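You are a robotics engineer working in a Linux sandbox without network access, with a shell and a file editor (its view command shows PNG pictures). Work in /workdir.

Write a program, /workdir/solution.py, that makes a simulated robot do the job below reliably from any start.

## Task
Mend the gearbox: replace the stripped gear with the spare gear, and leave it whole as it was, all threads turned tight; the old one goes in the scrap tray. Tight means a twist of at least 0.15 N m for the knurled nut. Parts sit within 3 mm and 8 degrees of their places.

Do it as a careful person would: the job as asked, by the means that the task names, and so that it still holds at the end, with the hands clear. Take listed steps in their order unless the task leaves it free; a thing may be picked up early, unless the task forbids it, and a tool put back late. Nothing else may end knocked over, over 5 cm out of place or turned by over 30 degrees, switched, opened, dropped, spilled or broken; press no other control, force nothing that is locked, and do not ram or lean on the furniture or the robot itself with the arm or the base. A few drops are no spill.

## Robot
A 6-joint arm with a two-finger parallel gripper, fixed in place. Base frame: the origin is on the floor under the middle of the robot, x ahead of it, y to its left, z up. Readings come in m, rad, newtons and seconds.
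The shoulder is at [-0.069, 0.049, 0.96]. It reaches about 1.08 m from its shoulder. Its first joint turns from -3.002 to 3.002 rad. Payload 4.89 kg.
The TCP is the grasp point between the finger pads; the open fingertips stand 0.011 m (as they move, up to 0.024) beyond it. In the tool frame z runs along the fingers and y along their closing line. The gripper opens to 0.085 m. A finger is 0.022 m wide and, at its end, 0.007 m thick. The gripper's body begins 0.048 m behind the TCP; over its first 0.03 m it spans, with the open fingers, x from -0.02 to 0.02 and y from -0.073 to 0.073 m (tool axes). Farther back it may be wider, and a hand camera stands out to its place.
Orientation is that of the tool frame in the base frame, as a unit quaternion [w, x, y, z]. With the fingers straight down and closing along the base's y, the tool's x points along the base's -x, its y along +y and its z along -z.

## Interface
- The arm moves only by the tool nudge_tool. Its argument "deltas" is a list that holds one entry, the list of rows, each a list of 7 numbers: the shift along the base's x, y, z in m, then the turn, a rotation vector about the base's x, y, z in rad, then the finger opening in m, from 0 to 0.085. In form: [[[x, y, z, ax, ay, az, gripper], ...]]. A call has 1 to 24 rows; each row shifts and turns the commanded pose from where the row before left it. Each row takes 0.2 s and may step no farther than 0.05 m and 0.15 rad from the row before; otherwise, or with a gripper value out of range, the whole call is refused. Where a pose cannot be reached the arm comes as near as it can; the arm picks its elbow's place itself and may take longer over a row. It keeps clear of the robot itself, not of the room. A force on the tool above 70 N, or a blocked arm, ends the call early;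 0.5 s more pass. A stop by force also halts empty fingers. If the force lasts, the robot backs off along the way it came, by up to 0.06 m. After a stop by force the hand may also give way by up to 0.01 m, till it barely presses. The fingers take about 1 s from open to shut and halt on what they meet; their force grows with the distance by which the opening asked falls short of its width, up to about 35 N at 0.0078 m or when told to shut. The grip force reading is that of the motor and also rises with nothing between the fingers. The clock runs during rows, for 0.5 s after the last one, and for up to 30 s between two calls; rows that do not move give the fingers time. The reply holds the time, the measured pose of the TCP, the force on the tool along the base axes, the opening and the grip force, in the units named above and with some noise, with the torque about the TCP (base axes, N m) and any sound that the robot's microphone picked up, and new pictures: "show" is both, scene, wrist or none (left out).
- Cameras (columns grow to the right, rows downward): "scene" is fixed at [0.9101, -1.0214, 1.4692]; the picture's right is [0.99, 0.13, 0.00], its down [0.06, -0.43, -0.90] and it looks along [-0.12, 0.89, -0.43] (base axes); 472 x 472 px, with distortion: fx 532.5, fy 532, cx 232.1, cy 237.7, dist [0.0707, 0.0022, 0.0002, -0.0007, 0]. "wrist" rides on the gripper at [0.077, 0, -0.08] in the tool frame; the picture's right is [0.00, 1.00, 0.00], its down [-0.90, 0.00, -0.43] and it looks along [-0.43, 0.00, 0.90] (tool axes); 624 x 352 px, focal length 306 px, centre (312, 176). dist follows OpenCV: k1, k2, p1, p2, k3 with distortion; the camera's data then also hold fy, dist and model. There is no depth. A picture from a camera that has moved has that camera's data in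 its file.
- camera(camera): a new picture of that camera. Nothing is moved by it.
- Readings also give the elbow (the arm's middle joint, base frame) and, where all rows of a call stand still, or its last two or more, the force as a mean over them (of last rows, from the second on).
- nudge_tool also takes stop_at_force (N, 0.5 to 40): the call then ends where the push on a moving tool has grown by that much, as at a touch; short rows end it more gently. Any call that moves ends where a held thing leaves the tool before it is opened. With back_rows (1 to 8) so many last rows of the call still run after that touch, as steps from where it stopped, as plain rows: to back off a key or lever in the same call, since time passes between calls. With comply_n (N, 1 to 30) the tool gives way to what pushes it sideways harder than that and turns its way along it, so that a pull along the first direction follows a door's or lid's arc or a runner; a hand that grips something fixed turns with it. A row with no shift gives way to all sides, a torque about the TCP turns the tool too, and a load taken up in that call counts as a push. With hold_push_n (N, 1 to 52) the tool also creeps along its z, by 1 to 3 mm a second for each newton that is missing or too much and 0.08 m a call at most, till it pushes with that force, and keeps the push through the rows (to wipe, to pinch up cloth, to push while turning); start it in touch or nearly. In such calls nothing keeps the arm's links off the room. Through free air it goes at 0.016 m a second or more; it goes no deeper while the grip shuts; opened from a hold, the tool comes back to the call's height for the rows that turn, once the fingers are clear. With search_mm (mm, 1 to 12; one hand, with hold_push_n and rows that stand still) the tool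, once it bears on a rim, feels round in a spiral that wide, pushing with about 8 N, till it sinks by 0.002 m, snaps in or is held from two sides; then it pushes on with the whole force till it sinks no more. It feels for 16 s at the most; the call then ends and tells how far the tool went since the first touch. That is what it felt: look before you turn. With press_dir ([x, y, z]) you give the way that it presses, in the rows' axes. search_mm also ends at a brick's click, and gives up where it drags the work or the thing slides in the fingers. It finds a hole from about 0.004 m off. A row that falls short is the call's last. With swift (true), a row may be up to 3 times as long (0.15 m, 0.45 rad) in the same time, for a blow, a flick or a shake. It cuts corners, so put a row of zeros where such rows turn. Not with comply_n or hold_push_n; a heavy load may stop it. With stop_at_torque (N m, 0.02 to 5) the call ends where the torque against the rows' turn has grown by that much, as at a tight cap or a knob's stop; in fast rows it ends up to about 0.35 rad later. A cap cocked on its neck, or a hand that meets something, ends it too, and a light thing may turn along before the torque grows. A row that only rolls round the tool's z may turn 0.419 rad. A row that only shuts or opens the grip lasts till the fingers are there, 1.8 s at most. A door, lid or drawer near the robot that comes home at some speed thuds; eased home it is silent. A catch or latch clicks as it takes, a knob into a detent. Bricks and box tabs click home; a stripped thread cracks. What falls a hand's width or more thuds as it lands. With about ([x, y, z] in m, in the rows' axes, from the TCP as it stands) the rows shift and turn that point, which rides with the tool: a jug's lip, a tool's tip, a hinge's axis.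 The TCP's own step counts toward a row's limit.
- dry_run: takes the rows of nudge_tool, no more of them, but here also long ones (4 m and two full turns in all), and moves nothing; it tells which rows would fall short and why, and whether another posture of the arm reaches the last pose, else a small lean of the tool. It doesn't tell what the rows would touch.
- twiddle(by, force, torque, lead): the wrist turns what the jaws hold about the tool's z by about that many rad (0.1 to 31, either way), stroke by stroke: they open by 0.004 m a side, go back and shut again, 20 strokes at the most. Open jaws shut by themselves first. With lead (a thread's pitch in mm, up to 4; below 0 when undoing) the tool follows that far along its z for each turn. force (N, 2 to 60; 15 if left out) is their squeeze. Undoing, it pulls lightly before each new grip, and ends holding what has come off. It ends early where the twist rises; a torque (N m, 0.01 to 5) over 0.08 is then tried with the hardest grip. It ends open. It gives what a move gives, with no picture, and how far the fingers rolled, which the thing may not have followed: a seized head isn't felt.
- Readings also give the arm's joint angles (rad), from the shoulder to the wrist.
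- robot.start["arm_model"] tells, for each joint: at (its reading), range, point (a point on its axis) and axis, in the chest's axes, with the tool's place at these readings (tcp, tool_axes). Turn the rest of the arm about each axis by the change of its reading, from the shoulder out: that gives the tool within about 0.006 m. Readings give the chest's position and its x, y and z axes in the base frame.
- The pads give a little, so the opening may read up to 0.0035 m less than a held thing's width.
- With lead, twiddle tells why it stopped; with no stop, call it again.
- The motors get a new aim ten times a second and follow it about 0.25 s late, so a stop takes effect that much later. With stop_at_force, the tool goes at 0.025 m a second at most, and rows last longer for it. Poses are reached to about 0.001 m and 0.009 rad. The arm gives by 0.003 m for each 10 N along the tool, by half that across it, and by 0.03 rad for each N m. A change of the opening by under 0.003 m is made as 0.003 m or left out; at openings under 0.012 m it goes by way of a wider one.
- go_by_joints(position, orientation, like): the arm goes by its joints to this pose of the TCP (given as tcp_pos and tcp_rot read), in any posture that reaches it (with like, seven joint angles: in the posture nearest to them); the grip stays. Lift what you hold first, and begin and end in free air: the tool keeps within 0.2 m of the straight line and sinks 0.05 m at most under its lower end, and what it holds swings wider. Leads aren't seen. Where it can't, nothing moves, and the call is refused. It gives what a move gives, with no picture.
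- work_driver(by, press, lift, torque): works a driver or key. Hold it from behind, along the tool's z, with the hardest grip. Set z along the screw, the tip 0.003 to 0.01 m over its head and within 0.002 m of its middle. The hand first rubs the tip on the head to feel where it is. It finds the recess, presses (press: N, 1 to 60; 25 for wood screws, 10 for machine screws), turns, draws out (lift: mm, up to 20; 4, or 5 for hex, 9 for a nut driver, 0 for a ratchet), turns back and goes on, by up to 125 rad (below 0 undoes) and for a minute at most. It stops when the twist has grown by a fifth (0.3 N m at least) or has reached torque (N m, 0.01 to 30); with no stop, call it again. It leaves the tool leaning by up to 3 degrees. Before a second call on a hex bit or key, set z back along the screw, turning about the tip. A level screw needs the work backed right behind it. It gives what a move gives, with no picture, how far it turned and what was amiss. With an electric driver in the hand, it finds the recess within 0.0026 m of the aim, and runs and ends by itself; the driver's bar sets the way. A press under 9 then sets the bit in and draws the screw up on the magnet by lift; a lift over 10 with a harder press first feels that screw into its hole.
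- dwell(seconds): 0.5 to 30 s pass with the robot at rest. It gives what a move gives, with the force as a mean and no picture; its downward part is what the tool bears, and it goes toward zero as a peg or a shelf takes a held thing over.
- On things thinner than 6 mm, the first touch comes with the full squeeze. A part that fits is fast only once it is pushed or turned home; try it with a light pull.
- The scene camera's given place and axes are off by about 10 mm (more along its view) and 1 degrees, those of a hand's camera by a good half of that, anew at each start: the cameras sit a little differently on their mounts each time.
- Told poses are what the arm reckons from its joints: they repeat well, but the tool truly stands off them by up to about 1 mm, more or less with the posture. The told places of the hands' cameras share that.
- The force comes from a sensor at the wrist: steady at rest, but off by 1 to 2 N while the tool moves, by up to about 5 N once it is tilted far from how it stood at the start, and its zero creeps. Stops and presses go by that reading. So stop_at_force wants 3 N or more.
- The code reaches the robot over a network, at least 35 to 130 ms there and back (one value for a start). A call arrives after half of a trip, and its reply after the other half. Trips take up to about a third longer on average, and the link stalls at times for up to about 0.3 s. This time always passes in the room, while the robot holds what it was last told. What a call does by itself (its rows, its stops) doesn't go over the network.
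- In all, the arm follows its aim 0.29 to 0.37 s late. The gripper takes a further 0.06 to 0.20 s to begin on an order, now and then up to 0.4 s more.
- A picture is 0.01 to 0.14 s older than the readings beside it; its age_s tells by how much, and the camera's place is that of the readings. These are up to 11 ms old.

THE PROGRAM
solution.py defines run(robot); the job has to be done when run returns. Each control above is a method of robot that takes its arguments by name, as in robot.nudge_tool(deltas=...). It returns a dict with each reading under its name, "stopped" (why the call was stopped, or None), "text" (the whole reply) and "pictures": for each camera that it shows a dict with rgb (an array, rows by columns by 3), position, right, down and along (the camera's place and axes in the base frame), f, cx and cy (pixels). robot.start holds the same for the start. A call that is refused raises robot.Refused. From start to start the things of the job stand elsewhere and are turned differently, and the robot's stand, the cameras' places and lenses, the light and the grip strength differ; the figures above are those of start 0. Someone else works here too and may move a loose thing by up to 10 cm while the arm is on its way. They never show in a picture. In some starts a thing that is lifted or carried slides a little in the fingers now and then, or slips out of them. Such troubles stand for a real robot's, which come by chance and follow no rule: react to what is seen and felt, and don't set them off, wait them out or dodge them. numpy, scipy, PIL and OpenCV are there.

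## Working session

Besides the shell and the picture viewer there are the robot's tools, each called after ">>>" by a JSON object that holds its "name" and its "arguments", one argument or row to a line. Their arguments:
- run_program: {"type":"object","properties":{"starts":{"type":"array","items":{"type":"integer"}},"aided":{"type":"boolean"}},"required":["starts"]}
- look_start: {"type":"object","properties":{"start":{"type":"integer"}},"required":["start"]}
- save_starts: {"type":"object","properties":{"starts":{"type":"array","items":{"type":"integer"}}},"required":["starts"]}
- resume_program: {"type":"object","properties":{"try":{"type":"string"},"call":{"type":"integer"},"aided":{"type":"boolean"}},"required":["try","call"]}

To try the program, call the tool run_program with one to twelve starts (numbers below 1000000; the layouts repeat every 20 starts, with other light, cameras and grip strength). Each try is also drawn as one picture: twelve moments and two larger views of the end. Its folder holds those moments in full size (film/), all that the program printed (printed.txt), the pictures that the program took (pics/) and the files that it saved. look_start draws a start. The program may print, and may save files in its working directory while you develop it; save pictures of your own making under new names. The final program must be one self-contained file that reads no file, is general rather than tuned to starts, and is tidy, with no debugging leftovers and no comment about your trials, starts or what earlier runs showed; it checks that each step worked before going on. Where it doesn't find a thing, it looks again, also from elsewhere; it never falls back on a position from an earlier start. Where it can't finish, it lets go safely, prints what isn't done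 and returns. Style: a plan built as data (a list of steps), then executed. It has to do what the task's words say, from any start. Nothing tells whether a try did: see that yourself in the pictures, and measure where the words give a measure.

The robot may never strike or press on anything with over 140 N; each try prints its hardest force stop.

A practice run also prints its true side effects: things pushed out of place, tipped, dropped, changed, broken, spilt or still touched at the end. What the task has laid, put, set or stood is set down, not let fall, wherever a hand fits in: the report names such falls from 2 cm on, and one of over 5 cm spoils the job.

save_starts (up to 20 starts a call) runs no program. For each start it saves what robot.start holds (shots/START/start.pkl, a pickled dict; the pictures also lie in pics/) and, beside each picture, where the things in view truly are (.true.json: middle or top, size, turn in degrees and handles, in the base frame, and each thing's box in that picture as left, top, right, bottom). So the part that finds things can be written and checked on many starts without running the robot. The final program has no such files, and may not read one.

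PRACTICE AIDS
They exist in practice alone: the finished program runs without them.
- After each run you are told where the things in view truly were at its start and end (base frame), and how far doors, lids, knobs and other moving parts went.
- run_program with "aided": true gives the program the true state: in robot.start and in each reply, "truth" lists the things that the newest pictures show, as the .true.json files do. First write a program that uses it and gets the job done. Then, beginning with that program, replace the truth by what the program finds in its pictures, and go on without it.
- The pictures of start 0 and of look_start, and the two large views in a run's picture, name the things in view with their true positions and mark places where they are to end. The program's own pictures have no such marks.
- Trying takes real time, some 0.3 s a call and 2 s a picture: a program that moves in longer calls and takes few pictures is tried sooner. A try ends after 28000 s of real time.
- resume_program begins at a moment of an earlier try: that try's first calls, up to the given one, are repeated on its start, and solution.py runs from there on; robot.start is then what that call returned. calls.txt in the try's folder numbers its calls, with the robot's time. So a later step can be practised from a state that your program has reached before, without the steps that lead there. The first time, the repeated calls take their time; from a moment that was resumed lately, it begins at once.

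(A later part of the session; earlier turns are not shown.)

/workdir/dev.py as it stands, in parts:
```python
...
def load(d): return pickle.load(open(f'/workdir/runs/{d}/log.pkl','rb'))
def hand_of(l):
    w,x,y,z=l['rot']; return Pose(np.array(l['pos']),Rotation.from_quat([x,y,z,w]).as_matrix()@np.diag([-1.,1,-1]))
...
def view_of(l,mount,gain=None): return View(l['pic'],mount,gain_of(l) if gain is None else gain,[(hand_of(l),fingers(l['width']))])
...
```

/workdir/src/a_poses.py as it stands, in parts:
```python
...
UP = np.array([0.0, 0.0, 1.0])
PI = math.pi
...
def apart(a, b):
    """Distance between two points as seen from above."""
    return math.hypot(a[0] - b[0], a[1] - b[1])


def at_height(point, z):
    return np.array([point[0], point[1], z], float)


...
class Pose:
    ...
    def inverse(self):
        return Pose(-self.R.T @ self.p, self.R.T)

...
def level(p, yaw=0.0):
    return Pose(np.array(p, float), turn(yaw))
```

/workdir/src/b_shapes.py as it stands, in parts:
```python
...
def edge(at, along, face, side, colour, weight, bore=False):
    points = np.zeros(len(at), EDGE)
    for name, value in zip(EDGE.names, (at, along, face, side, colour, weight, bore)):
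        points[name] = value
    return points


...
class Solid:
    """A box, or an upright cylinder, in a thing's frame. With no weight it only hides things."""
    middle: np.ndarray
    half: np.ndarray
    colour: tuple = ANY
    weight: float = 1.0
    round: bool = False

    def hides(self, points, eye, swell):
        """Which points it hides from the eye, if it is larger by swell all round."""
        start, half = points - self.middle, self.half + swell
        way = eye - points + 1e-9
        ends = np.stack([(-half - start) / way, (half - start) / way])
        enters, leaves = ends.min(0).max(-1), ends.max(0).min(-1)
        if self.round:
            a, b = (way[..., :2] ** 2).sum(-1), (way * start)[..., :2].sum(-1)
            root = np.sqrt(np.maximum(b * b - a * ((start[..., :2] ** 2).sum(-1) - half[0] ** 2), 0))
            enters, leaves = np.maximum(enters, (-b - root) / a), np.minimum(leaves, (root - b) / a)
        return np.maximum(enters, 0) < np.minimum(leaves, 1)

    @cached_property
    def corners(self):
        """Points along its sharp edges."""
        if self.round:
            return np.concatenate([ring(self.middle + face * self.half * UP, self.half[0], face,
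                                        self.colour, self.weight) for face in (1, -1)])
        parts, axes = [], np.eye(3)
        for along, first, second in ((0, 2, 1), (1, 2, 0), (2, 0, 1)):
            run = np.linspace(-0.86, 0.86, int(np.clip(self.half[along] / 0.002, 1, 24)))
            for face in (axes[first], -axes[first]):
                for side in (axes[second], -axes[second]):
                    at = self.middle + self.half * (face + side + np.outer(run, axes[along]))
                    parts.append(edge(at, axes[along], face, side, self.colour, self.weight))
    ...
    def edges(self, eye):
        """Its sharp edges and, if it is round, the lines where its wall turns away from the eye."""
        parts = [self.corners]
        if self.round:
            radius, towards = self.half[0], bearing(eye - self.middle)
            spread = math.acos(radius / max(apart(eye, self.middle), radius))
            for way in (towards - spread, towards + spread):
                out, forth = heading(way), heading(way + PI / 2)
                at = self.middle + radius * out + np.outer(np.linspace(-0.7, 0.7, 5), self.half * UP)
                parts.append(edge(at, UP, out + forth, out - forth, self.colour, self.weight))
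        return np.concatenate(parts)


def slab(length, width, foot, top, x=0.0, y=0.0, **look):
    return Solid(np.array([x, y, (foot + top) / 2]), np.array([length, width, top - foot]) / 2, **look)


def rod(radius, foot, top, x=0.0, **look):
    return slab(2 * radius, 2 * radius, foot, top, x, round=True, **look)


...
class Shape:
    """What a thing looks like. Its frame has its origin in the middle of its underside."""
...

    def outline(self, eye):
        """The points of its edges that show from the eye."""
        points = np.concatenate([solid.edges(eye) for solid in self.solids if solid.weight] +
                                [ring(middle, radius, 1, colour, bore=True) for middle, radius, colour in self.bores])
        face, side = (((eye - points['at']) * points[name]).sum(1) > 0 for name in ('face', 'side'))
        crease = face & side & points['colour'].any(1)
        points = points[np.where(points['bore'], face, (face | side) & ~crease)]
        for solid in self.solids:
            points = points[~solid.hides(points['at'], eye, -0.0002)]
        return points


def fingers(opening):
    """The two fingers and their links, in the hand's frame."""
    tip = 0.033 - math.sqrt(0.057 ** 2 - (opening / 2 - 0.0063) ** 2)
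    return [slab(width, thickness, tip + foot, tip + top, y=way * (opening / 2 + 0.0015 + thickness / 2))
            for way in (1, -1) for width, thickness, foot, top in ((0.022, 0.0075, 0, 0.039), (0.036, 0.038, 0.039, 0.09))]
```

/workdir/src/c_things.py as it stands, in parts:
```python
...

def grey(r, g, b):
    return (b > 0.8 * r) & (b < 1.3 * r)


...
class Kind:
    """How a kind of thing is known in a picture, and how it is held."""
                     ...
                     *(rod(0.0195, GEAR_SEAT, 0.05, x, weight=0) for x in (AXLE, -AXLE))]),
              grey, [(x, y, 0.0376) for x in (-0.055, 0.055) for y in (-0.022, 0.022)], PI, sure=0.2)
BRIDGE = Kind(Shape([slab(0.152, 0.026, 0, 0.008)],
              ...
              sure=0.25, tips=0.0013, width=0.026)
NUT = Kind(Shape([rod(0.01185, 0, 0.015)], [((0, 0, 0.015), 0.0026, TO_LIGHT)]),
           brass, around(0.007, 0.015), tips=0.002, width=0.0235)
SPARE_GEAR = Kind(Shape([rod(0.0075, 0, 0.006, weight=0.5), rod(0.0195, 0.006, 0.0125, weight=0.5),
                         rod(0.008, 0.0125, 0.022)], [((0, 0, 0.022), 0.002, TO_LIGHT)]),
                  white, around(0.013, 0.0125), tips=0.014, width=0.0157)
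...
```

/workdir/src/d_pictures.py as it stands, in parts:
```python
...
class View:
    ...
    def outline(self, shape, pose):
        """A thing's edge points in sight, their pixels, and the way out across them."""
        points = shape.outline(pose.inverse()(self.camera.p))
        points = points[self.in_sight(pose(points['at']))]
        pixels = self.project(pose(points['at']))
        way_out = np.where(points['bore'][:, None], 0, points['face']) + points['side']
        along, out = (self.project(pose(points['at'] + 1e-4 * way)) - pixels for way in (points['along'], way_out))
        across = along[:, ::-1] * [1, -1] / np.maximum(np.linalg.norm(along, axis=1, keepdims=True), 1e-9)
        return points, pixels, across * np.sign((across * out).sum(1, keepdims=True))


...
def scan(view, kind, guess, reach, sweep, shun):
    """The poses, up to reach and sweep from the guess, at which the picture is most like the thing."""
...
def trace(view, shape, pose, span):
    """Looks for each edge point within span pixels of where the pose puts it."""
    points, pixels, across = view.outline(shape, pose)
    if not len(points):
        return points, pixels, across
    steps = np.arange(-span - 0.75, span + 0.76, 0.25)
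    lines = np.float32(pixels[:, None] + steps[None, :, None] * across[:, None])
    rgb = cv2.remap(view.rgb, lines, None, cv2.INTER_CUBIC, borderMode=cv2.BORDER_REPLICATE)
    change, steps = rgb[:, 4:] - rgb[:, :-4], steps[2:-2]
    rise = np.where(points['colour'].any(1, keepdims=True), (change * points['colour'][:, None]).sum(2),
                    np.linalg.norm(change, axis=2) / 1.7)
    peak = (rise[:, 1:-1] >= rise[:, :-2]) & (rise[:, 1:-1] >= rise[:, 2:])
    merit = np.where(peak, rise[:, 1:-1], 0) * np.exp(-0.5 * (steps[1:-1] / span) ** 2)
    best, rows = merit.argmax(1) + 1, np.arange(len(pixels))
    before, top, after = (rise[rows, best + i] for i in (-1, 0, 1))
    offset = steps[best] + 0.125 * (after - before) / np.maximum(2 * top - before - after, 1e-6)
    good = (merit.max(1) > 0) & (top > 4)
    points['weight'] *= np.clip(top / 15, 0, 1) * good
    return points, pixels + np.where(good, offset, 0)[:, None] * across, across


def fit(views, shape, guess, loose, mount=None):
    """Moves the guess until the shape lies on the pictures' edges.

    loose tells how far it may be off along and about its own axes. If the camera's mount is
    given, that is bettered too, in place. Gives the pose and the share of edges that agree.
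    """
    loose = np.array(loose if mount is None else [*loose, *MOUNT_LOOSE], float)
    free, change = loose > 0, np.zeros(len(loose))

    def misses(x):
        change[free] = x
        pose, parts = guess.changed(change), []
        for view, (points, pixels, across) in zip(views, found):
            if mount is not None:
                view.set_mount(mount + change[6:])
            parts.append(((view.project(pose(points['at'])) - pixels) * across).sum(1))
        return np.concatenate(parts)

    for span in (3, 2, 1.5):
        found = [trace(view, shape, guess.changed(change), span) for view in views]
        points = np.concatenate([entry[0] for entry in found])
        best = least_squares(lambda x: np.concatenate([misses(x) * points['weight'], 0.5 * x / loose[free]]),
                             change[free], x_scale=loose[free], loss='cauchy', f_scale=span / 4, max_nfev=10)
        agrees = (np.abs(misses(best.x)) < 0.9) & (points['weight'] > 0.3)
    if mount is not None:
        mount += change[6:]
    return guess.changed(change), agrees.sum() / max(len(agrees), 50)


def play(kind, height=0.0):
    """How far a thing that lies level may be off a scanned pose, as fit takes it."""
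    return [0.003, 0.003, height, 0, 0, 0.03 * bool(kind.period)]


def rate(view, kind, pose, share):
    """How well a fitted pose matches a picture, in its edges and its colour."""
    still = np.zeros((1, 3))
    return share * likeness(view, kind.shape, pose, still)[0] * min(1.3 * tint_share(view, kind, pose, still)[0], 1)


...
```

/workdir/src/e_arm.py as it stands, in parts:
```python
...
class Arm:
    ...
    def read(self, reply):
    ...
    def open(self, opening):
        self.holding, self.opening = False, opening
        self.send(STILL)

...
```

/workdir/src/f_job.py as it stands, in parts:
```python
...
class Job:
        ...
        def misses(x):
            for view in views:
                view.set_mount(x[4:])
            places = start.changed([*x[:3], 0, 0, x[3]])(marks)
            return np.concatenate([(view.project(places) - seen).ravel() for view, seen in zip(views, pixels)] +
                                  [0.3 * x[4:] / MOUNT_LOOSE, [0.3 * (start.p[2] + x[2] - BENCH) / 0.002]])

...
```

View /workdir/tmp/s.png

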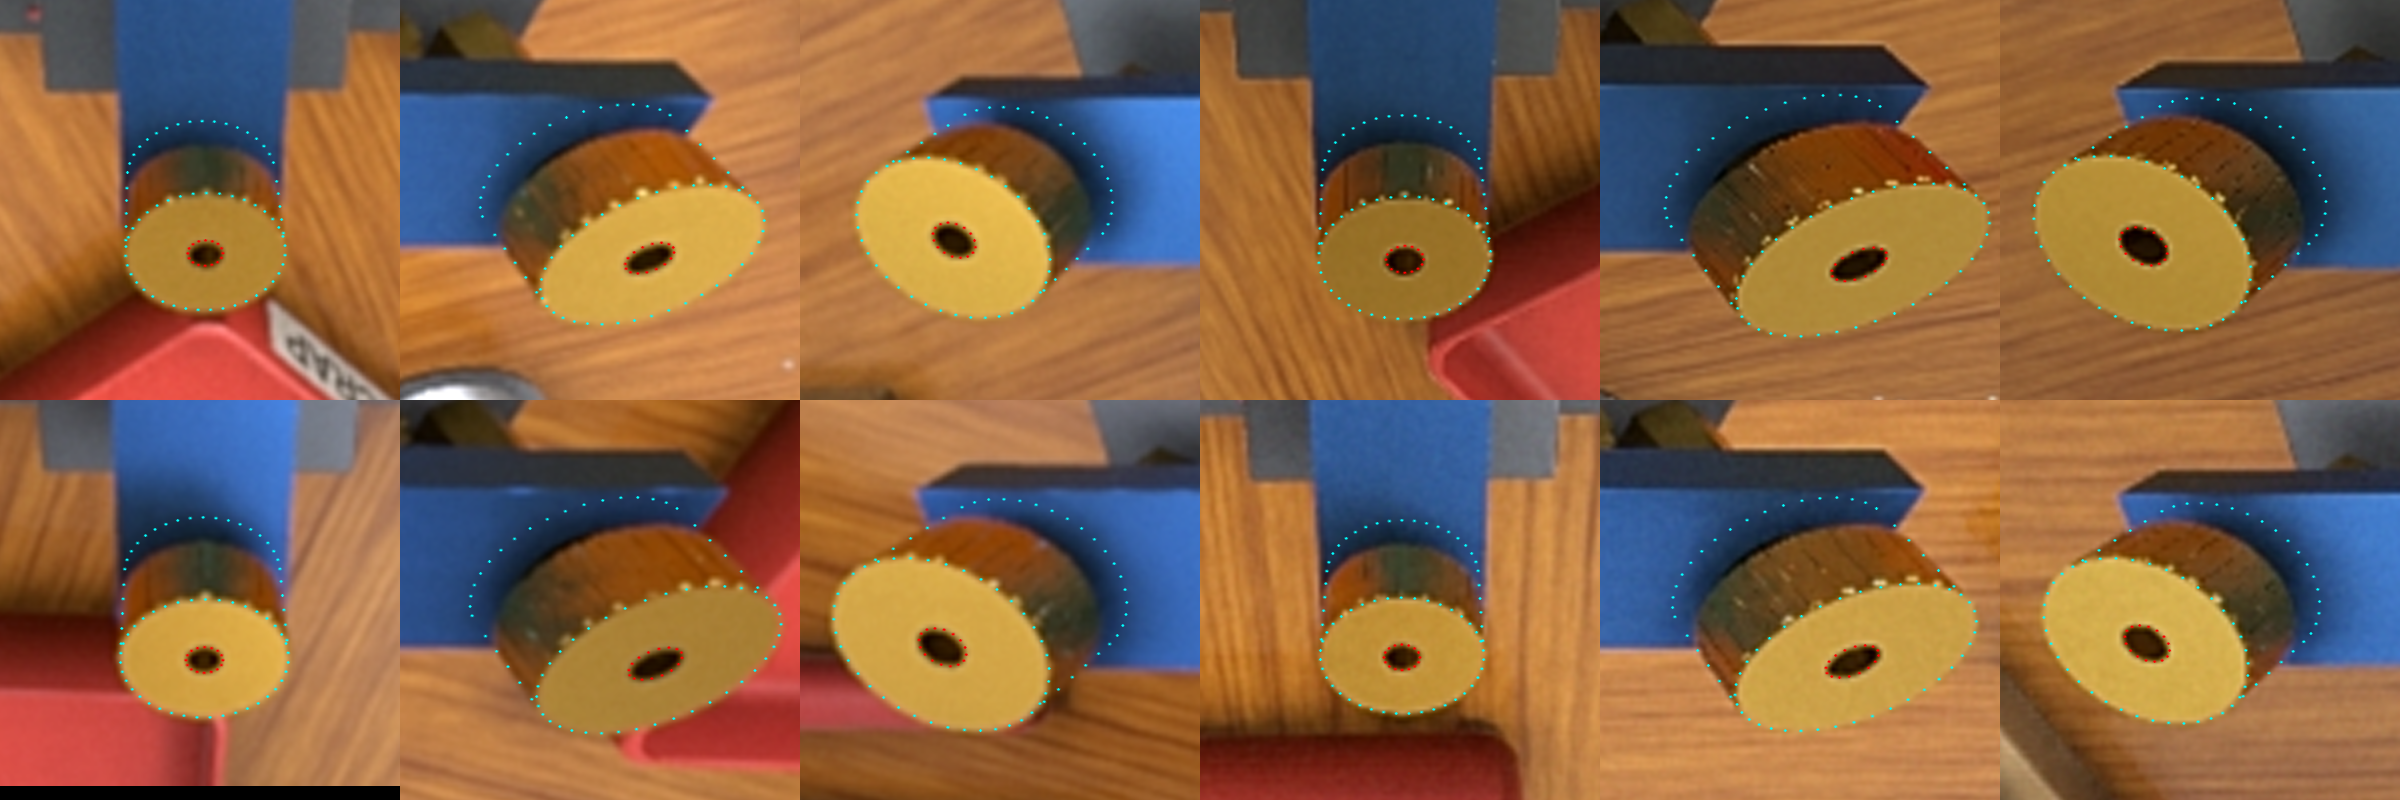

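```bash
cd /workdir && for s in 40 43 55; do echo == $s; awk '/STEP put the spare gear on/,/STEP put the bridge back/' runs/015_start$s/dev.txt | grep -v -E "picture<|travel<" | cut -c1-175; done
```

```text
== 40
[365.1] STEP put the spare gear on the axle
[369.3] LOOK 23 look_from<sight_thing<pick_up<take 
[369.3]       TRUE cross screwdriver (1.128, 0.293, 0.765) -56.0 0 
[369.3]       TRUE pin header offcut (0.957, 0.584, 0.751) 55.0 0 
[369.3]       TRUE steel parts dish (1.075, 0.566, 0.772) -45.0 0 
[369.3]   locate white 3 reach 0.020 0.29(0.72) 0.02(0.34) 0.00(0.24) 0.29(0.73) 0.03(0.35) 0.00(0.25) -> ([917.4, 317.1, 760.0], -0.0, 'off', [1.5, 0.1, 10.1], 'tilt', 0.0) 0
[373.5]     feel<pick_up<take<fit_part [917.7, 317.2, 832.7] q7 -0.126 w 0.06 gf 0.1 F [0.2, 1.2, -0.2] Tz 0.02 
[374.5] LOOK 24 pick_up<take<fit_part 
[374.5]   locate white 3 reach 0.012 0.19(0.66) -> ([917.8, 317.2, 759.9], -0.0, 'off', [0.3, 0.2, -0.1], 'tilt', 0.0) 0.0s
[374.5]   triangulate [917.4, 317.1, 760.4] 0.69
[376.3]     feel<reach_round<pick_up<take [917.7, 316.9, 828.2] q7 -0.129 w 0.03 gf 0.2 F [0.1, 0.7, -0.3] Tz 0.01 
[378.5]     feel<reach_round<pick_up<take [917.2, 317.7, 797.7] q7 -0.12 w 0.03 gf 0.0 F [-0.3, 0.8, -0.1] Tz 0.01 
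[379.5]     settle<reach_round<pick_up<take [917.3, 316.4, 797.8] q7 -0.133 w 0.03 gf 0.0 F [-0.5, 0.5, -0.1] Tz -0.01 
[380.5]     settle<reach_round<pick_up<take [917.4, 317.4, 798.2] q7 -0.12 w 0.03 gf 0.1 F [0.4, 0.8, -1.0] Tz 0.0 
[381.9]     open<shut<lift<pick_up [917.3, 317.4, 798.0] q7 -0.12 w 0.0156 gf 37.8 F [0.2, 1.0, -0.8] Tz 0.0 
[384.4]     feel<lift<pick_up<take [917.8, 317.4, 823.8] q7 -0.12 w 0.0156 gf 37.6 F [0.7, 0.1, -0.7] Tz -0.02 
[389.8]   locate white 3 reach 0.006 0.12(0.71) -> None 0.0s
[389.8] LOOK 25 look_from<sight_gearbox<slide_on<fit_part grip [0.3, -0.0, -37.6] -> [0.3, -0.0, -37.6] yaw -0.330 tilt 0.007
[389.8]       TRUE spare gear (0.694, 0.425, 0.861) 32.0 0 in hand [0.2, 0.2, -26.6]
[389.8]   locate grey 9 reach 0.012 0.37(0.60) -> ([731.2, 441.2, 749.9], -65.85, 'off', [0.0, -0.3, 0.0], 'tilt', 0.0) 0.1s
[392.2]   locate white 3 reach 0.006 0.07(0.69) -> None 0.0s
[392.2] LOOK 26 look_from<sight_gearbox<slide_on<fit_part grip [0.3, -0.0, -37.6] -> [0.3, -0.0, -37.6] yaw -0.330 tilt 0.007
[392.2]       TRUE spare gear (0.731, 0.442, 0.861) 32.0 0 in hand [0.6, -0.2, -26.8]
[392.2]   locate grey 9 reach 0.012 0.38(0.64) -> ([731.1, 441.2, 749.9], -65.8, 'off', [-0.1, 0.0, 0.0], 'tilt', 0.0) 0.1s
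[394.4]     feel<slide_on<fit_part [731.3, 440.6, 860.7] q7 -1.583 w 0.0156 gf 38.2 F [0.1, -0.5, -0.1] Tz 0.02 
[395.6]     settle<slide_on<fit_part [731.2, 440.9, 854.7] q7 -1.574 w 0.0156 gf 37.7 F [0.3, 0.3, 0.6] Tz 0.0 
[401.1]     feel<slide_on<fit_part [731.3, 441.2, 826.6] q7 -1.574 w 0.0156 gf 37.4 F [0.0, 0.9, 0.3] Tz 0.01 
[402.7]     feel<slide_on<fit_part [731.3, 441.2, 826.1] q7 -1.574 w 0.0156 gf 37.6 F [0.7, 1.3, 0.8] Tz 0.01 stopped in row 3: the force on the tool changed by as much as was
[404.1]     open<let_go<fit_part [731.3, 441.2, 826.2] q7 -1.574 w 0.0296 gf 0.1 F [0.6, 1.5, 0.7] Tz 0.01 
[406.8] LOOK 27 fit_part 
[406.8]       TRUE spare gear (0.731, 0.442, 0.799) 32.0 0 
[406.8]   locate white 3 reach 0.004 0.18(0.62) -> ([730.8, 441.6, 787.9], -65.82, 'off', [-0.3, 0.3, 0.0], 'tilt', 0.0) 0.0s
[406.8] STEP put the bridge back
== 43
[332.7] STEP put the spare gear on the axle
[336.9] LOOK 19 look_from<sight_thing<pick_up<take 
[336.9]       TRUE blue wire offcut (0.997, 0.526, 0.751) None None 
[336.9]   locate white 3 reach 0.020 0.21(0.79) 0.01(0.26) 0.02(0.39) 0.20(0.76) 0.02(0.34) 0.01(0.33) -> ([853.5, 388.0, 759.6], -0.0, 'off', [1.5, -0.6, 9.5], 'tilt', 0.0) 0
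[341.0]     feel<pick_up<take<fit_part [853.2, 388.1, 831.7] q7 -0.124 w 0.06 gf 0.1 F [0.1, 0.1, 0.0] Tz -0.04 
[342.0] LOOK 20 pick_up<take<fit_part 
[342.0]       TRUE rover switch (1.135, 0.4, 0.802) None None 
[342.0]       TRUE gearbox leaflet (1.023, 0.162, 0.883) -43.0 0 
[342.0]   locate white 3 reach 0.012 0.14(0.66) -> ([852.3, 387.6, 761.7], -0.0, 'off', [-1.2, -0.4, 2.1], 'tilt', 0.0) 0.0s
[342.0]   triangulate [853.1, 388.0, 760.2] 0.69
[343.8]     feel<reach_round<pick_up<take [853.0, 387.2, 827.5] q7 -0.127 w 0.03 gf 0.0 F [-0.1, -0.3, 0.7] Tz -0.02 
[345.8]     feel<reach_round<pick_up<take [853.1, 388.1, 797.8] q7 -0.124 w 0.03 gf 0.1 F [0.2, 0.2, 0.4] Tz -0.02 
[347.1]     open<shut<lift<pick_up [853.3, 388.9, 798.0] q7 -0.122 w 0.0161 gf 27.8 F [-0.4, 0.3, 0.4] Tz -0.03 
[349.7]     feel<lift<pick_up<take [853.4, 388.7, 824.0] q7 -0.124 w 0.0161 gf 28.2 F [-0.7, 0.3, -0.5] Tz -0.05 
[355.4]   locate white 3 reach 0.006 0.02(0.34) -> None 0.0s
[355.4] LOOK 21 look_from<sight_gearbox<slide_on<fit_part grip [-0.6, -0.0, -37.8] -> [-0.6, -0.0, -37.8] yaw -0.427 tilt 0.004
[355.4]       TRUE spare gear (0.6, 0.529, 0.861) 37.0 0 in hand [-0.2, -0.1, -26.7]
[355.4]   locate grey 9 reach 0.012 0.40(0.67) -> ([635.0, 548.8, 750.1], -60.32, 'off', [-0.2, 0.1, 0.0], 'tilt', 0.0) 0.1s
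[357.8]   locate white 3 reach 0.006 0.01(0.28) -> None 0.0s
[357.8] LOOK 22 look_from<sight_gearbox<slide_on<fit_part grip [-0.6, -0.0, -37.8] -> [-0.6, -0.0, -37.8] yaw -0.427 tilt 0.004
[357.8]       TRUE spare gear (0.634, 0.549, 0.861) 37.0 0 in hand [0.1, 0.2, -26.9]
[357.8]   locate grey 9 reach 0.012 0.46(0.76) -> ([635.3, 548.6, 750.1], -60.21, 'off', [0.3, -0.2, 0.0], 'tilt', 0.0) 0.1s
[359.9]     feel<slide_on<fit_part [634.9, 549.4, 860.9] q7 -1.496 w 0.0161 gf 27.3 F [-0.3, 0.2, -0.1] Tz -0.04 
[361.1]     settle<slide_on<fit_part [634.8, 549.5, 855.0] q7 -1.496 w 0.0161 gf 28.4 F [-0.1, 0.4, -0.2] Tz -0.04 
[362.0]     settle<slide_on<fit_part [634.9, 548.7, 855.9] q7 -1.497 w 0.0161 gf 27.4 F [-0.2, 0.3, -0.4] Tz -0.04 
[363.0]     settle<slide_on<fit_part [634.8, 548.8, 855.7] q7 -1.497 w 0.0161 gf 27.6 F [0.0, 0.0, -0.6] Tz -0.04 
[364.0]     settle<slide_on<fit_part [635.0, 549.7, 854.7] q7 -1.496 w 0.0156 gf 28.3 F [-0.1, -0.1, -0.4] Tz -0.06 
[364.9]     settle<slide_on<fit_part [634.9, 548.9, 855.6] q7 -1.497 w 0.0156 gf 28.0 F [-0.5, 0.2, -0.3] Tz -0.04 
[370.5]     feel<slide_on<fit_part [633.8, 549.4, 827.9] q7 -1.491 w 0.0156 gf 27.6 F [0.7, 3.5, 1.0] Tz -0.03 
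[372.2]     feel<slide_on<fit_part [634.1, 549.5, 825.8] q7 -1.491 w 0.0156 gf 27.6 F [0.7, 1.0, 0.3] Tz -0.03 stopped in row 4: the force on the tool changed by as much as wa
[373.5]     open<let_go<fit_part [634.1, 549.5, 825.8] q7 -1.491 w 0.03 gf 0.0 F [0.4, 0.2, 0.2] Tz -0.02 
[376.3] LOOK 23 fit_part 
[376.3]       TRUE spare gear (0.634, 0.549, 0.799) 37.0 0 
[376.3]   locate white 3 reach 0.004 0.13(0.70) -> ([635.1, 548.6, 788.1], -60.29, 'off', [0.0, -0.1, 0.0], 'tilt', 0.0) 0.0s
[376.3] STEP put the bridge back
== 55
[330.6] STEP put the spare gear on the axle
[334.7] LOOK 19 look_from<sight_thing<pick_up<take 
[334.7]       TRUE steel parts dish (1.039, 0.672, 0.772) -45.0 0 
[334.7]   locate white 3 reach 0.020 0.22(0.65) 0.02(0.25) 0.00(0.22) 0.22(0.64) 0.02(0.27) -0.00(0.20) -> ([881.3, 424.6, 761.0], -0.0, 'off', [1.9, -0.1, 11.9], 'tilt', 0.0)
[338.8]     feel<pick_up<take<fit_part [881.4, 424.4, 834.0] q7 -0.117 w 0.0601 gf 0.0 F [-0.4, 0.1, 0.3] Tz 0.0 
[339.7] LOOK 20 pick_up<take<fit_part 
[339.7]       TRUE insulating tape (1.117, 0.552, 0.759) -45.0 0 
[339.7]   locate white 3 reach 0.012 0.12(0.57) -> None 0.0s
[339.7] SETBACK the spare gear is no longer where it was
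[340.7]     open<recover [881.3, 424.5, 833.6] q7 -0.117 w 0.0601 gf 0.0 F [-0.2, 0.3, 0.1] Tz -0.02 
[344.6] LOOK 21 look_from<sight_thing<pick_up<take 
[344.6]       TRUE blue wire offcut (1.068, 0.526, 0.751) None None 
[344.6]   locate white 3 reach 0.020 0.24(0.71) 0.01(0.30) 0.00(0.24) 0.24(0.70) 0.03(0.35) 0.00(0.19) -> ([883.3, 424.4, 758.6], -0.0, 'off', [2.0, -0.2, 9.5], 'tilt', 0.0) 0
[349.1]     feel<pick_up<take<fit_part [882.2, 424.0, 830.9] q7 -0.12 w 0.0601 gf 0.1 F [0.4, 0.1, -0.6] Tz 0.01 
[350.1] LOOK 22 pick_up<take<fit_part 
[350.1]   locate white 3 reach 0.012 0.13(0.62) -> ([883.2, 424.4, 758.8], -0.0, 'off', [-0.1, 0.0, 0.2], 'tilt', 0.0) 0.0s
[350.1]   triangulate [883.1, 424.4, 758.9] 0.66
[351.9]     feel<reach_round<pick_up<take [882.4, 424.2, 827.2] q7 -0.119 w 0.03 gf 0.1 F [0.4, 0.0, -0.6] Tz 0.0 
[354.1]     feel<reach_round<pick_up<take [883.0, 424.9, 796.7] q7 -0.119 w 0.03 gf 0.0 F [0.8, 0.7, 0.4] Tz 0.01 
[355.0]     settle<reach_round<pick_up<take [882.9, 423.5, 797.0] q7 -0.12 w 0.03 gf 0.1 F [0.5, 0.7, 0.3] Tz -0.01 
[356.0]     settle<reach_round<pick_up<take [882.8, 424.4, 797.1] q7 -0.119 w 0.03 gf 0.1 F [1.1, 0.7, -0.5] Tz 0.0 
[357.3]     open<shut<lift<pick_up [882.8, 424.3, 797.4] q7 -0.119 w 0.0158 gf 28.4 F [0.9, 0.7, -0.2] Tz -0.01 
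[359.9]     feel<lift<pick_up<take [882.9, 424.6, 823.7] q7 -0.119 w 0.0158 gf 28.1 F [0.3, 0.9, -0.5] Tz -0.03 
[364.9]   locate white 3 reach 0.006 0.09(0.63) -> None 0.0s
[364.9] LOOK 23 look_from<sight_gearbox<slide_on<fit_part grip [-2.1, -0.0, -38.5] -> [-2.1, -0.0, -38.5] yaw -0.447 tilt 0.064
[364.9]       TRUE spare gear (0.737, 0.61, 0.861) -119.0 0 in hand [-2.7, 0.2, -26.2]
[364.9]   locate grey 9 reach 0.012 0.39(0.64) -> ([727.1, 578.6, 749.1], -26.28, 'off', [0.0, 0.0, 0.0], 'tilt', 0.0) 0.1s
[367.2]   locate white 3 reach 0.006 0.10(0.63) -> None 0.0s
[367.2] LOOK 24 look_from<sight_gearbox<slide_on<fit_part grip [-2.1, -0.0, -38.5] -> [-2.1, -0.0, -38.5] yaw -0.447 tilt 0.064
[367.2]       TRUE spare gear (0.726, 0.58, 0.861) -130.0 0 in hand [-2.5, 0.7, -26.6]
[367.2]   locate grey 9 reach 0.012 0.34(0.60) -> ([726.8, 578.3, 749.1], -26.25, 'off', [-0.2, -0.3, 0.0], 'tilt', 0.0) 0.1s
[369.3]     feel<slide_on<fit_part [727.0, 578.4, 860.4] q7 1.037 w 0.0155 gf 28.7 F [0.8, 0.7, 0.0] Tz 0.0 
[370.5]     settle<slide_on<fit_part [726.6, 578.3, 855.2] q7 1.035 w 0.0155 gf 29.1 F [0.3, 0.4, -0.4] Tz 0.01 
[372.6]     feel<slide_on<fit_part [727.2, 577.8, 850.0] q7 1.033 w 0.0155 gf 29.1 F [1.8, -0.8, -0.4] Tz -0.01 stopped in row 8: the force on the tool changed by as much as w
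[373.5]     feel<slide_on<fit_part [726.8, 578.1, 851.6] q7 1.035 w 0.0155 gf 28.5 F [1.6, -0.9, 0.2] Tz -0.01 
[374.5]     roll_by<slide_on<fit_part [726.7, 578.0, 851.6] q7 1.112 w 0.0155 gf 28.4 F [0.6, 0.0, 0.0] Tz -0.02 
[375.9]     feel<slide_on<fit_part [726.9, 577.5, 849.7] q7 1.112 w 0.0155 gf 29.0 F [0.2, -0.8, -0.5] Tz 0.0 stopped in row 4: the force on the tool changed by as much as was
[376.9]     feel<slide_on<fit_part [726.9, 578.1, 851.4] q7 1.112 w 0.0155 gf 29.0 F [0.1, -2.2, 0.2] Tz 0.0 
[377.8]     roll_by<slide_on<fit_part [726.8, 578.2, 851.4] q7 0.956 w 0.0155 gf 28.7 F [-0.4, 0.1, -0.6] Tz 0.0 
[380.7]     feel<slide_on<fit_part [726.9, 577.7, 840.7] q7 0.956 w 0.0155 gf 28.7 F [1.0, 0.2, -0.5] Tz 0.0 stopped in row 11: the force on the tool changed by as much as was
[381.6]     feel<slide_on<fit_part [726.9, 577.7, 841.6] q7 0.958 w 0.0155 gf 28.1 F [2.3, -1.4, -1.2] Tz 0.01 
[382.6]     roll_by<slide_on<fit_part [726.9, 577.5, 842.2] q7 1.187 w 0.0155 gf 28.8 F [-0.2, -4.7, -0.7] Tz 0.01 
[386.9]     feel<slide_on<fit_part [727.0, 577.6, 825.4] q7 1.189 w 0.0155 gf 28.9 F [0.3, 0.1, 0.3] Tz 0.0 stopped in row 17: the force on the tool changed by as much as was 
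[388.0]     open<let_go<fit_part [726.9, 578.8, 825.3] q7 1.19 w 0.0297 gf 0.0 F [0.3, 0.7, -0.2] Tz 0.0 
[390.7] LOOK 25 fit_part 
[390.7]       TRUE spare gear (0.726, 0.578, 0.799) -140.0 0 
[390.7]   locate white 3 reach 0.004 0.17(0.60) -> ([727.0, 578.9, 787.1], -26.27, 'off', [-0.0, 0.5, 0.0], 'tilt', 0.0) 0.0s
[390.7] STEP put the bridge back
```

```bash
cd /workdir && cp -r src old/src_015 && python - <<'E'
import re
def sub(f,a,b,n=1):
    s=open(f).read(); assert s.count(a)>=1,(f,a); open(f,'w').write(s.replace(a,b) if n==0 else s.replace(a,b,n))
f='src/b_shapes.py'
sub(f,'''    def outline(self, eye):''','''    @cached_property
    def corners(self):
        return np.concatenate([solid.corners['at'] for solid in self.solids])

    def outline(self, eye):''')
s=open(f).read()
s=s[:s.index('def fingers(')]+'''def gripper(opening):
    """The two fingers, their links, the gripper's body and the camera, in the hand's frame."""
    tip, out = 0.033 - math.sqrt(0.057 ** 2 - (opening / 2 - 0.0063) ** 2), opening / 2 + 0.0015
    links = [slab(width, thickness, tip + foot, tip + top, y=way * (out + thickness / 2)) for way in (1, -1)
             for width, thickness, foot, top in ((0.022, 0.0075, 0, 0.039), (0.036, 0.038, 0.039, 0.09))]
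    return Shape(links + [slab(0.05, 0.08, 0.048, 0.15), slab(0.05, 0.08, 0.066, 0.11, x=-0.08)])
'''
open(f,'w').write(s)

f='src/c_things.py'
sub(f,'''grey, [(x, y, 0.0376) for x in (-0.055, 0.055) for y in (-0.022, 0.022)], PI, sure=0.2)''',
'''grey, [(x, way * y, z) for x in (-0.055, 0.055) for way in (1, -1)
                     for y, z in ((0.022, 0.0376), (0.043, 0.0072))], PI, sure=0.18)''')
sub(f,'''NUT = Kind(Shape([rod(0.01185, 0, 0.015)], ''','''NUT = Kind(Shape([rod(0.01185, 0.005, 0.015), rod(0.006, 0, 0.005)], ''')
sub(f,'''[rod(0.0075, 0, 0.006, weight=0.5), rod(0.0195, 0.006, 0.0125, weight=0.5),''','''[rod(0.0195, 0.006, 0.0125, weight=0.5), rod(0.0075, 0, 0.006),''')
sub(f,'''def grey(r, g, b):''','''def whatever(r, g, b):
    return r >= 0


def grey(r, g, b):''')
E
cat > t14.py <<'E'
exec(open('dev.py').read())
fingers=lambda o: gripper(o).solids[:4]
for w in (0.5,0.25,0.1):
  print('weight',w)
  G=replace(SPARE_GEAR,shape=Shape([rod(0.0195,0.006,0.0125,weight=w),rod(0.0075,0,0.006),rod(0.008,0.0125,0.022)],SPARE_GEAR.shape.bores))
  for d in ('015_start40','015_start43','015_start55'):
    L=load(d); out=[]
    for i,l in enumerate(L):
        v=view_of(l,l['mount'],l['gain']); h=hand_of(l)
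        if l['held'] and l['held']!='bridge':
            if 'nut' in l['held'] and w!=0.5: continue
            K=replace(NUT if 'nut' in l['held'] else G,tint=whatever); guess=h@Pose(*l['grip']); reach=0.006
        elif 'spare gear' in l['poses'] and ('pick_up' in l['tag'] and apart(h.p,l['poses']['spare gear'][0])<0.07) :
            K=G; guess=level(at_height(l['poses']['spare gear'][0],0.76)); reach=0.02
        elif i==8: K=G; guess=level(at_height(l['poses']['spare gear'][0],0.76)); reach=0.3
        else: continue
        r=[]
        for p in scan(v,K,guess,reach,0,()):
            p,s=fit([v],K.shape,p,play(K)); r.append((rate(v,K,p,s),s,p))
        q=h.inverse()@r[0][2]
        print(d[-2:],i,l['held'],' '.join(f'{m:.2f}({s:.2f})' for m,s,_ in r),(q.p if l['held'] else r[0][2].p)*1000)
E
python t14.py
```

```text
weight 0.5
40 8 False 0.41(0.83) 0.10(0.59) 0.05(0.32) [916.88 316.96 760.  ]
40 21 stripped gear 0.18(0.69) [  0.08  -0.21 -36.77]
40 23 False 0.28(0.71) 0.03(0.33) 0.00(0.20) [917.46 317.04 760.  ]
40 24 False 0.19(0.69) 0.01(0.25) 0.00(0.16) [917.74 317.2  760.  ]
40 25 spare gear 0.19(0.71) [  0.25   0.23 -37.64]
40 26 spare gear 0.17(0.68) [ -0.03   0.48 -37.65]
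40 35 first nut 0.47(0.88) [ -0.34  -0.55 -24.96]
40 36 first nut 0.52(0.92) [  1.82  -0.37 -24.96]
40 40 second nut 0.52(0.91) [  0.69  -0.32 -25.34]
40 41 second nut 0.50(0.89) [  0.44  -0.52 -25.34]
43 8 False 0.38(0.84) 0.12(0.56) 0.08(0.54) [853.31 388.48 760.  ]
43 17 stripped gear 0.16(0.68) [  0.36  -0.67 -37.09]
43 19 False 0.20(0.76) 0.02(0.30) 0.00(0.17) [853.3  388.05 760.  ]
43 20 False 0.14(0.66) 0.01(0.24) 0.01(0.20) [853.14 388.03 760.  ]
43 21 spare gear 0.16(0.73) [ -1.45  -0.63 -37.8 ]
43 22 spare gear 0.13(0.68) [ -1.57  -0.66 -37.81]
43 35 first nut 0.48(0.89) [ -0.43  -0.51 -25.85]
43 36 first nut 0.47(0.89) [  0.04  -0.24 -25.85]
43 40 second nut 0.46(0.88) [ -0.07  -0.22 -26.05]
43 41 second nut 0.51(0.93) [  0.2   -0.5  -26.05]
55 8 False 0.38(0.78) 0.05(0.28) 0.06(0.40) [882.26 424.53 760.  ]
55 17 stripped gear 0.20(0.71) [  1.27  -0.28 -37.7 ]
55 19 False 0.22(0.65) 0.02(0.27) -0.00(0.22) [881.95 424.52 760.  ]
55 20 False 0.14(0.61) 0.01(0.18) 0.01(0.14) [882.2  424.35 760.  ]
55 21 False 0.24(0.69) 0.03(0.36) -0.00(0.17) [882.42 424.41 760.  ]
55 22 False 0.04(0.27) 0.00(0.11) 0.00(0.17) [878.25 422.17 760.  ]
55 23 spare gear 0.14(0.63) [ -3.04   1.08 -38.42]
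55 24 spare gear 0.15(0.63) [ -2.81   0.83 -38.43]
weight 0.25
40 8 False 0.18(0.41) 0.02(0.31) 0.04(0.32) [916.83 316.98 760.  ]
40 21 stripped gear 0.15(0.52) [  0.07  -0.2  -36.77]
40 23 False 0.19(0.43) 0.01(0.18) 0.00(0.16) [917.47 317.04 760.  ]
40 24 False 0.14(0.39) 0.00(0.14) 0.00(0.13) [917.73 317.19 760.  ]
40 25 spare gear 0.17(0.54) [  0.24   0.22 -37.64]
40 26 spare gear 0.16(0.55) [ -0.03   0.45 -37.65]
43 8 False 0.16(0.40) 0.07(0.37) 0.07(0.38) [853.28 388.51 760.  ]
43 17 stripped gear 0.14(0.50) [  0.34  -0.68 -37.09]
43 19 False 0.15(0.43) 0.02(0.24) 0.00(0.09) [853.28 388.04 760.  ]
43 20 False 0.13(0.43) 0.01(0.16) 0.00(0.11) [853.13 388.04 760.  ]
43 21 spare gear 0.13(0.48) [ -1.45  -0.61 -37.8 ]
43 22 spare gear 0.11(0.45) [ -1.58  -0.64 -37.81]
55 8 False 0.15(0.36) 0.06(0.35) 0.04(0.26) [882.29 424.5  760.  ]
55 17 stripped gear 0.15(0.49) [  1.27  -0.27 -37.7 ]
55 19 False 0.15(0.40) 0.01(0.17) 0.00(0.14) [881.96 424.5  760.  ]
55 20 False 0.12(0.39) 0.00(0.11) 0.00(0.06) [882.2  424.34 760.  ]
55 21 False 0.17(0.43) 0.01(0.19) 0.00(0.20) [882.39 424.41 760.  ]
55 22 False 0.11(0.39) 0.00(0.06) 0.00(0.11) [882.47 424.07 760.  ]
55 23 spare gear 0.13(0.45) [ -3.06   1.07 -38.42]
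55 24 spare gear 0.12(0.43) [ -2.81   0.82 -38.43]
weight 0.1
40 8 False 0.16(0.42) 0.02(0.31) 0.05(0.32) [916.83 316.96 760.  ]
40 21 stripped gear 0.17(0.52) [  0.06  -0.21 -36.77]
40 23 False 0.21(0.43) 0.01(0.17) 0.00(0.16) [917.46 317.04 760.  ]
40 24 False 0.17(0.39) 0.00(0.13) 0.00(0.11) [917.73 317.19 760.  ]
40 25 spare gear 0.19(0.54) [  0.24   0.21 -37.64]
40 26 spare gear 0.18(0.55) [ -0.03   0.46 -37.65]
43 8 False 0.15(0.40) 0.08(0.39) -0.00(0.00) [853.27 388.51 760.  ]
43 17 stripped gear 0.16(0.50) [  0.34  -0.69 -37.09]
43 19 False 0.18(0.43) 0.02(0.23) 0.00(0.11) [853.28 388.05 760.  ]
43 20 False 0.16(0.43) 0.01(0.15) 0.00(0.11) [853.14 388.04 760.  ]
43 21 spare gear 0.15(0.48) [ -1.46  -0.6  -37.8 ]
43 22 spare gear 0.13(0.45) [ -1.59  -0.62 -37.81]
55 8 False 0.13(0.36) 0.07(0.35) 0.01(0.24) [882.3  424.49 760.  ]
55 17 stripped gear 0.16(0.51) [  1.26  -0.26 -37.7 ]
55 19 False 0.17(0.40) 0.01(0.19) 0.00(0.15) [881.96 424.5  760.  ]
55 20 False 0.15(0.40) 0.00(0.10) -0.00(0.08) [882.18 424.34 760.  ]
55 21 False 0.19(0.43) 0.01(0.19) 0.01(0.22) [882.4  424.39 760.  ]
55 22 False 0.14(0.39) 0.00(0.08) 0.00(0.09) [882.48 424.07 760.  ]
55 23 spare gear 0.15(0.46) [ -3.06   1.07 -38.42]
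55 24 spare gear 0.13(0.42) [ -2.81   0.84 -38.43]
```

```bash
cd /workdir && cat > sub.py <<'E'
def sub(f,a,b,n=1):
    f=[x for x in __import__('glob').glob(f'/workdir/src/{f}_*.py')][0]
    s=open(f).read(); assert s.count(a)>=1,(f,a); assert n==0 or s.count(a)==1,('many',a); open(f,'w').write(s.replace(a,b))
def between(f,a,b,new):
    f=[x for x in __import__('glob').glob(f'/workdir/src/{f}_*.py')][0]
    s=open(f).read(); i=s.index(a); j=s.index(b,i+1) if b else len(s); open(f,'w').write(s[:i]+new+s[j:])
E
python - <<'E'
from sub import *
sub('b','''    round: bool = False
''','''    round: bool = False
    toothed: bool = False  # then its rim looks like an edge only from afar
''')
sub('b','''                parts.append(edge(at, UP, out + forth, out - forth, self.colour, self.weight))
        return np.concatenate(parts)''','''                parts.append(edge(at, UP, out + forth, out - forth, self.colour, self.weight))
        points = np.concatenate(parts)
        if self.toothed:
            points['weight'] *= min(eye @ eye / 0.45 ** 2, 1)
        return points''')
sub('c','rod(0.0195, 0.006, 0.0125, weight=0.5)','rod(0.0195, 0.006, 0.0125, toothed=True)')
sub('d','''        return points, pixels, across
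    steps''','''        return points, pixels, across, np.zeros(0)
    steps''')
sub('d','''"""Looks for each edge point within span pixels of where the pose puts it."""''','''"""Looks for each edge point within span pixels of where the pose puts it, and tells how plain it is."""''')
sub('d','''    points['weight'] *= np.clip(top / 15, 0, 1) * good
    return points, pixels + np.where(good, offset, 0)[:, None] * across, across''','''    return points, pixels + np.where(good, offset, 0)[:, None] * across, across, np.clip(top / 15, 0, 1) * good''')
sub('d','for view, (points, pixels, across) in zip(views, found):','for view, (points, pixels, across, _) in zip(views, found):')
sub('d','''        points = np.concatenate([entry[0] for entry in found])
        best = least_squares(lambda x: np.concatenate([misses(x) * points['weight'], 0.5 * x / loose[free]]),''','''        weight, plain = np.hstack([(points['weight'], plain) for points, _, _, plain in found])
        best = least_squares(lambda x: np.concatenate([misses(x) * weight * plain, 0.5 * x / loose[free]]),''')
sub('d','''(points['weight'] > 0.3)''','''(plain > 0.3)''')
sub('d','''agrees.sum() / max(len(agrees), 50)''','''weight[agrees].sum() / max(weight.sum(), 50)''')
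E
sed -i 's/fingers(l\[.width.\])/gripper(l["width"]).solids[:4]/' dev.py
sed -i 's/for w in (0.5,0.25,0.1)/for w in (0.5,)/; s/^  G=replace.*/  G=SPARE_GEAR/' t14.py; python t14.py
```

```text
weight 0.5
40 8 False 0.48(0.84) 0.12(0.58) 0.12(0.60) [916.91 316.89 760.  ]
40 21 stripped gear 0.25(0.81) [  0.06  -0.2  -36.77]
40 23 False 0.38(0.86) 0.03(0.43) 0.00(0.35) [917.47 317.03 760.  ]
40 24 False 0.34(0.84) 0.01(0.26) 0.00(0.26) [917.74 317.19 760.  ]
40 25 spare gear 0.29(0.86) [  0.24   0.21 -37.64]
40 26 spare gear 0.29(0.88) [ -0.03   0.45 -37.65]
40 35 first nut 0.47(0.88) [ -0.34  -0.55 -24.96]
40 36 first nut 0.52(0.92) [  1.82  -0.37 -24.96]
40 40 second nut 0.52(0.91) [  0.69  -0.32 -25.34]
40 41 second nut 0.50(0.89) [  0.44  -0.52 -25.34]
43 8 False 0.43(0.84) 0.15(0.55) 0.08(0.61) [853.33 388.45 760.  ]
43 17 stripped gear 0.27(0.87) [  0.34  -0.69 -37.09]
43 19 False 0.33(0.89) 0.03(0.48) 0.00(0.22) [853.28 388.05 760.  ]
43 20 False 0.32(0.89) 0.01(0.33) 0.00(0.23) [853.14 388.04 760.  ]
43 21 spare gear 0.28(0.89) [ -1.46  -0.6  -37.8 ]
43 22 spare gear 0.24(0.84) [ -1.59  -0.61 -37.81]
43 35 first nut 0.48(0.89) [ -0.43  -0.51 -25.85]
43 36 first nut 0.47(0.89) [  0.04  -0.24 -25.85]
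43 40 second nut 0.46(0.88) [ -0.07  -0.22 -26.05]
43 41 second nut 0.51(0.93) [  0.2   -0.5  -26.05]
55 8 False 0.44(0.77) 0.11(0.56) 0.07(0.44) [882.37 424.54 760.  ]
55 17 stripped gear 0.26(0.80) [  1.27  -0.26 -37.7 ]
55 19 False 0.32(0.81) 0.02(0.37) 0.00(0.30) [881.96 424.51 760.  ]
55 20 False 0.29(0.83) 0.01(0.25) -0.00(0.20) [882.18 424.34 760.  ]
55 21 False 0.35(0.86) 0.02(0.40) 0.01(0.38) [882.39 424.4  760.  ]
55 22 False 0.27(0.82) 0.01(0.22) 0.01(0.23) [882.48 424.08 760.  ]
55 23 spare gear 0.28(0.87) [ -3.06   1.06 -38.42]
55 24 spare gear 0.25(0.80) [ -2.8    0.84 -38.43]
```

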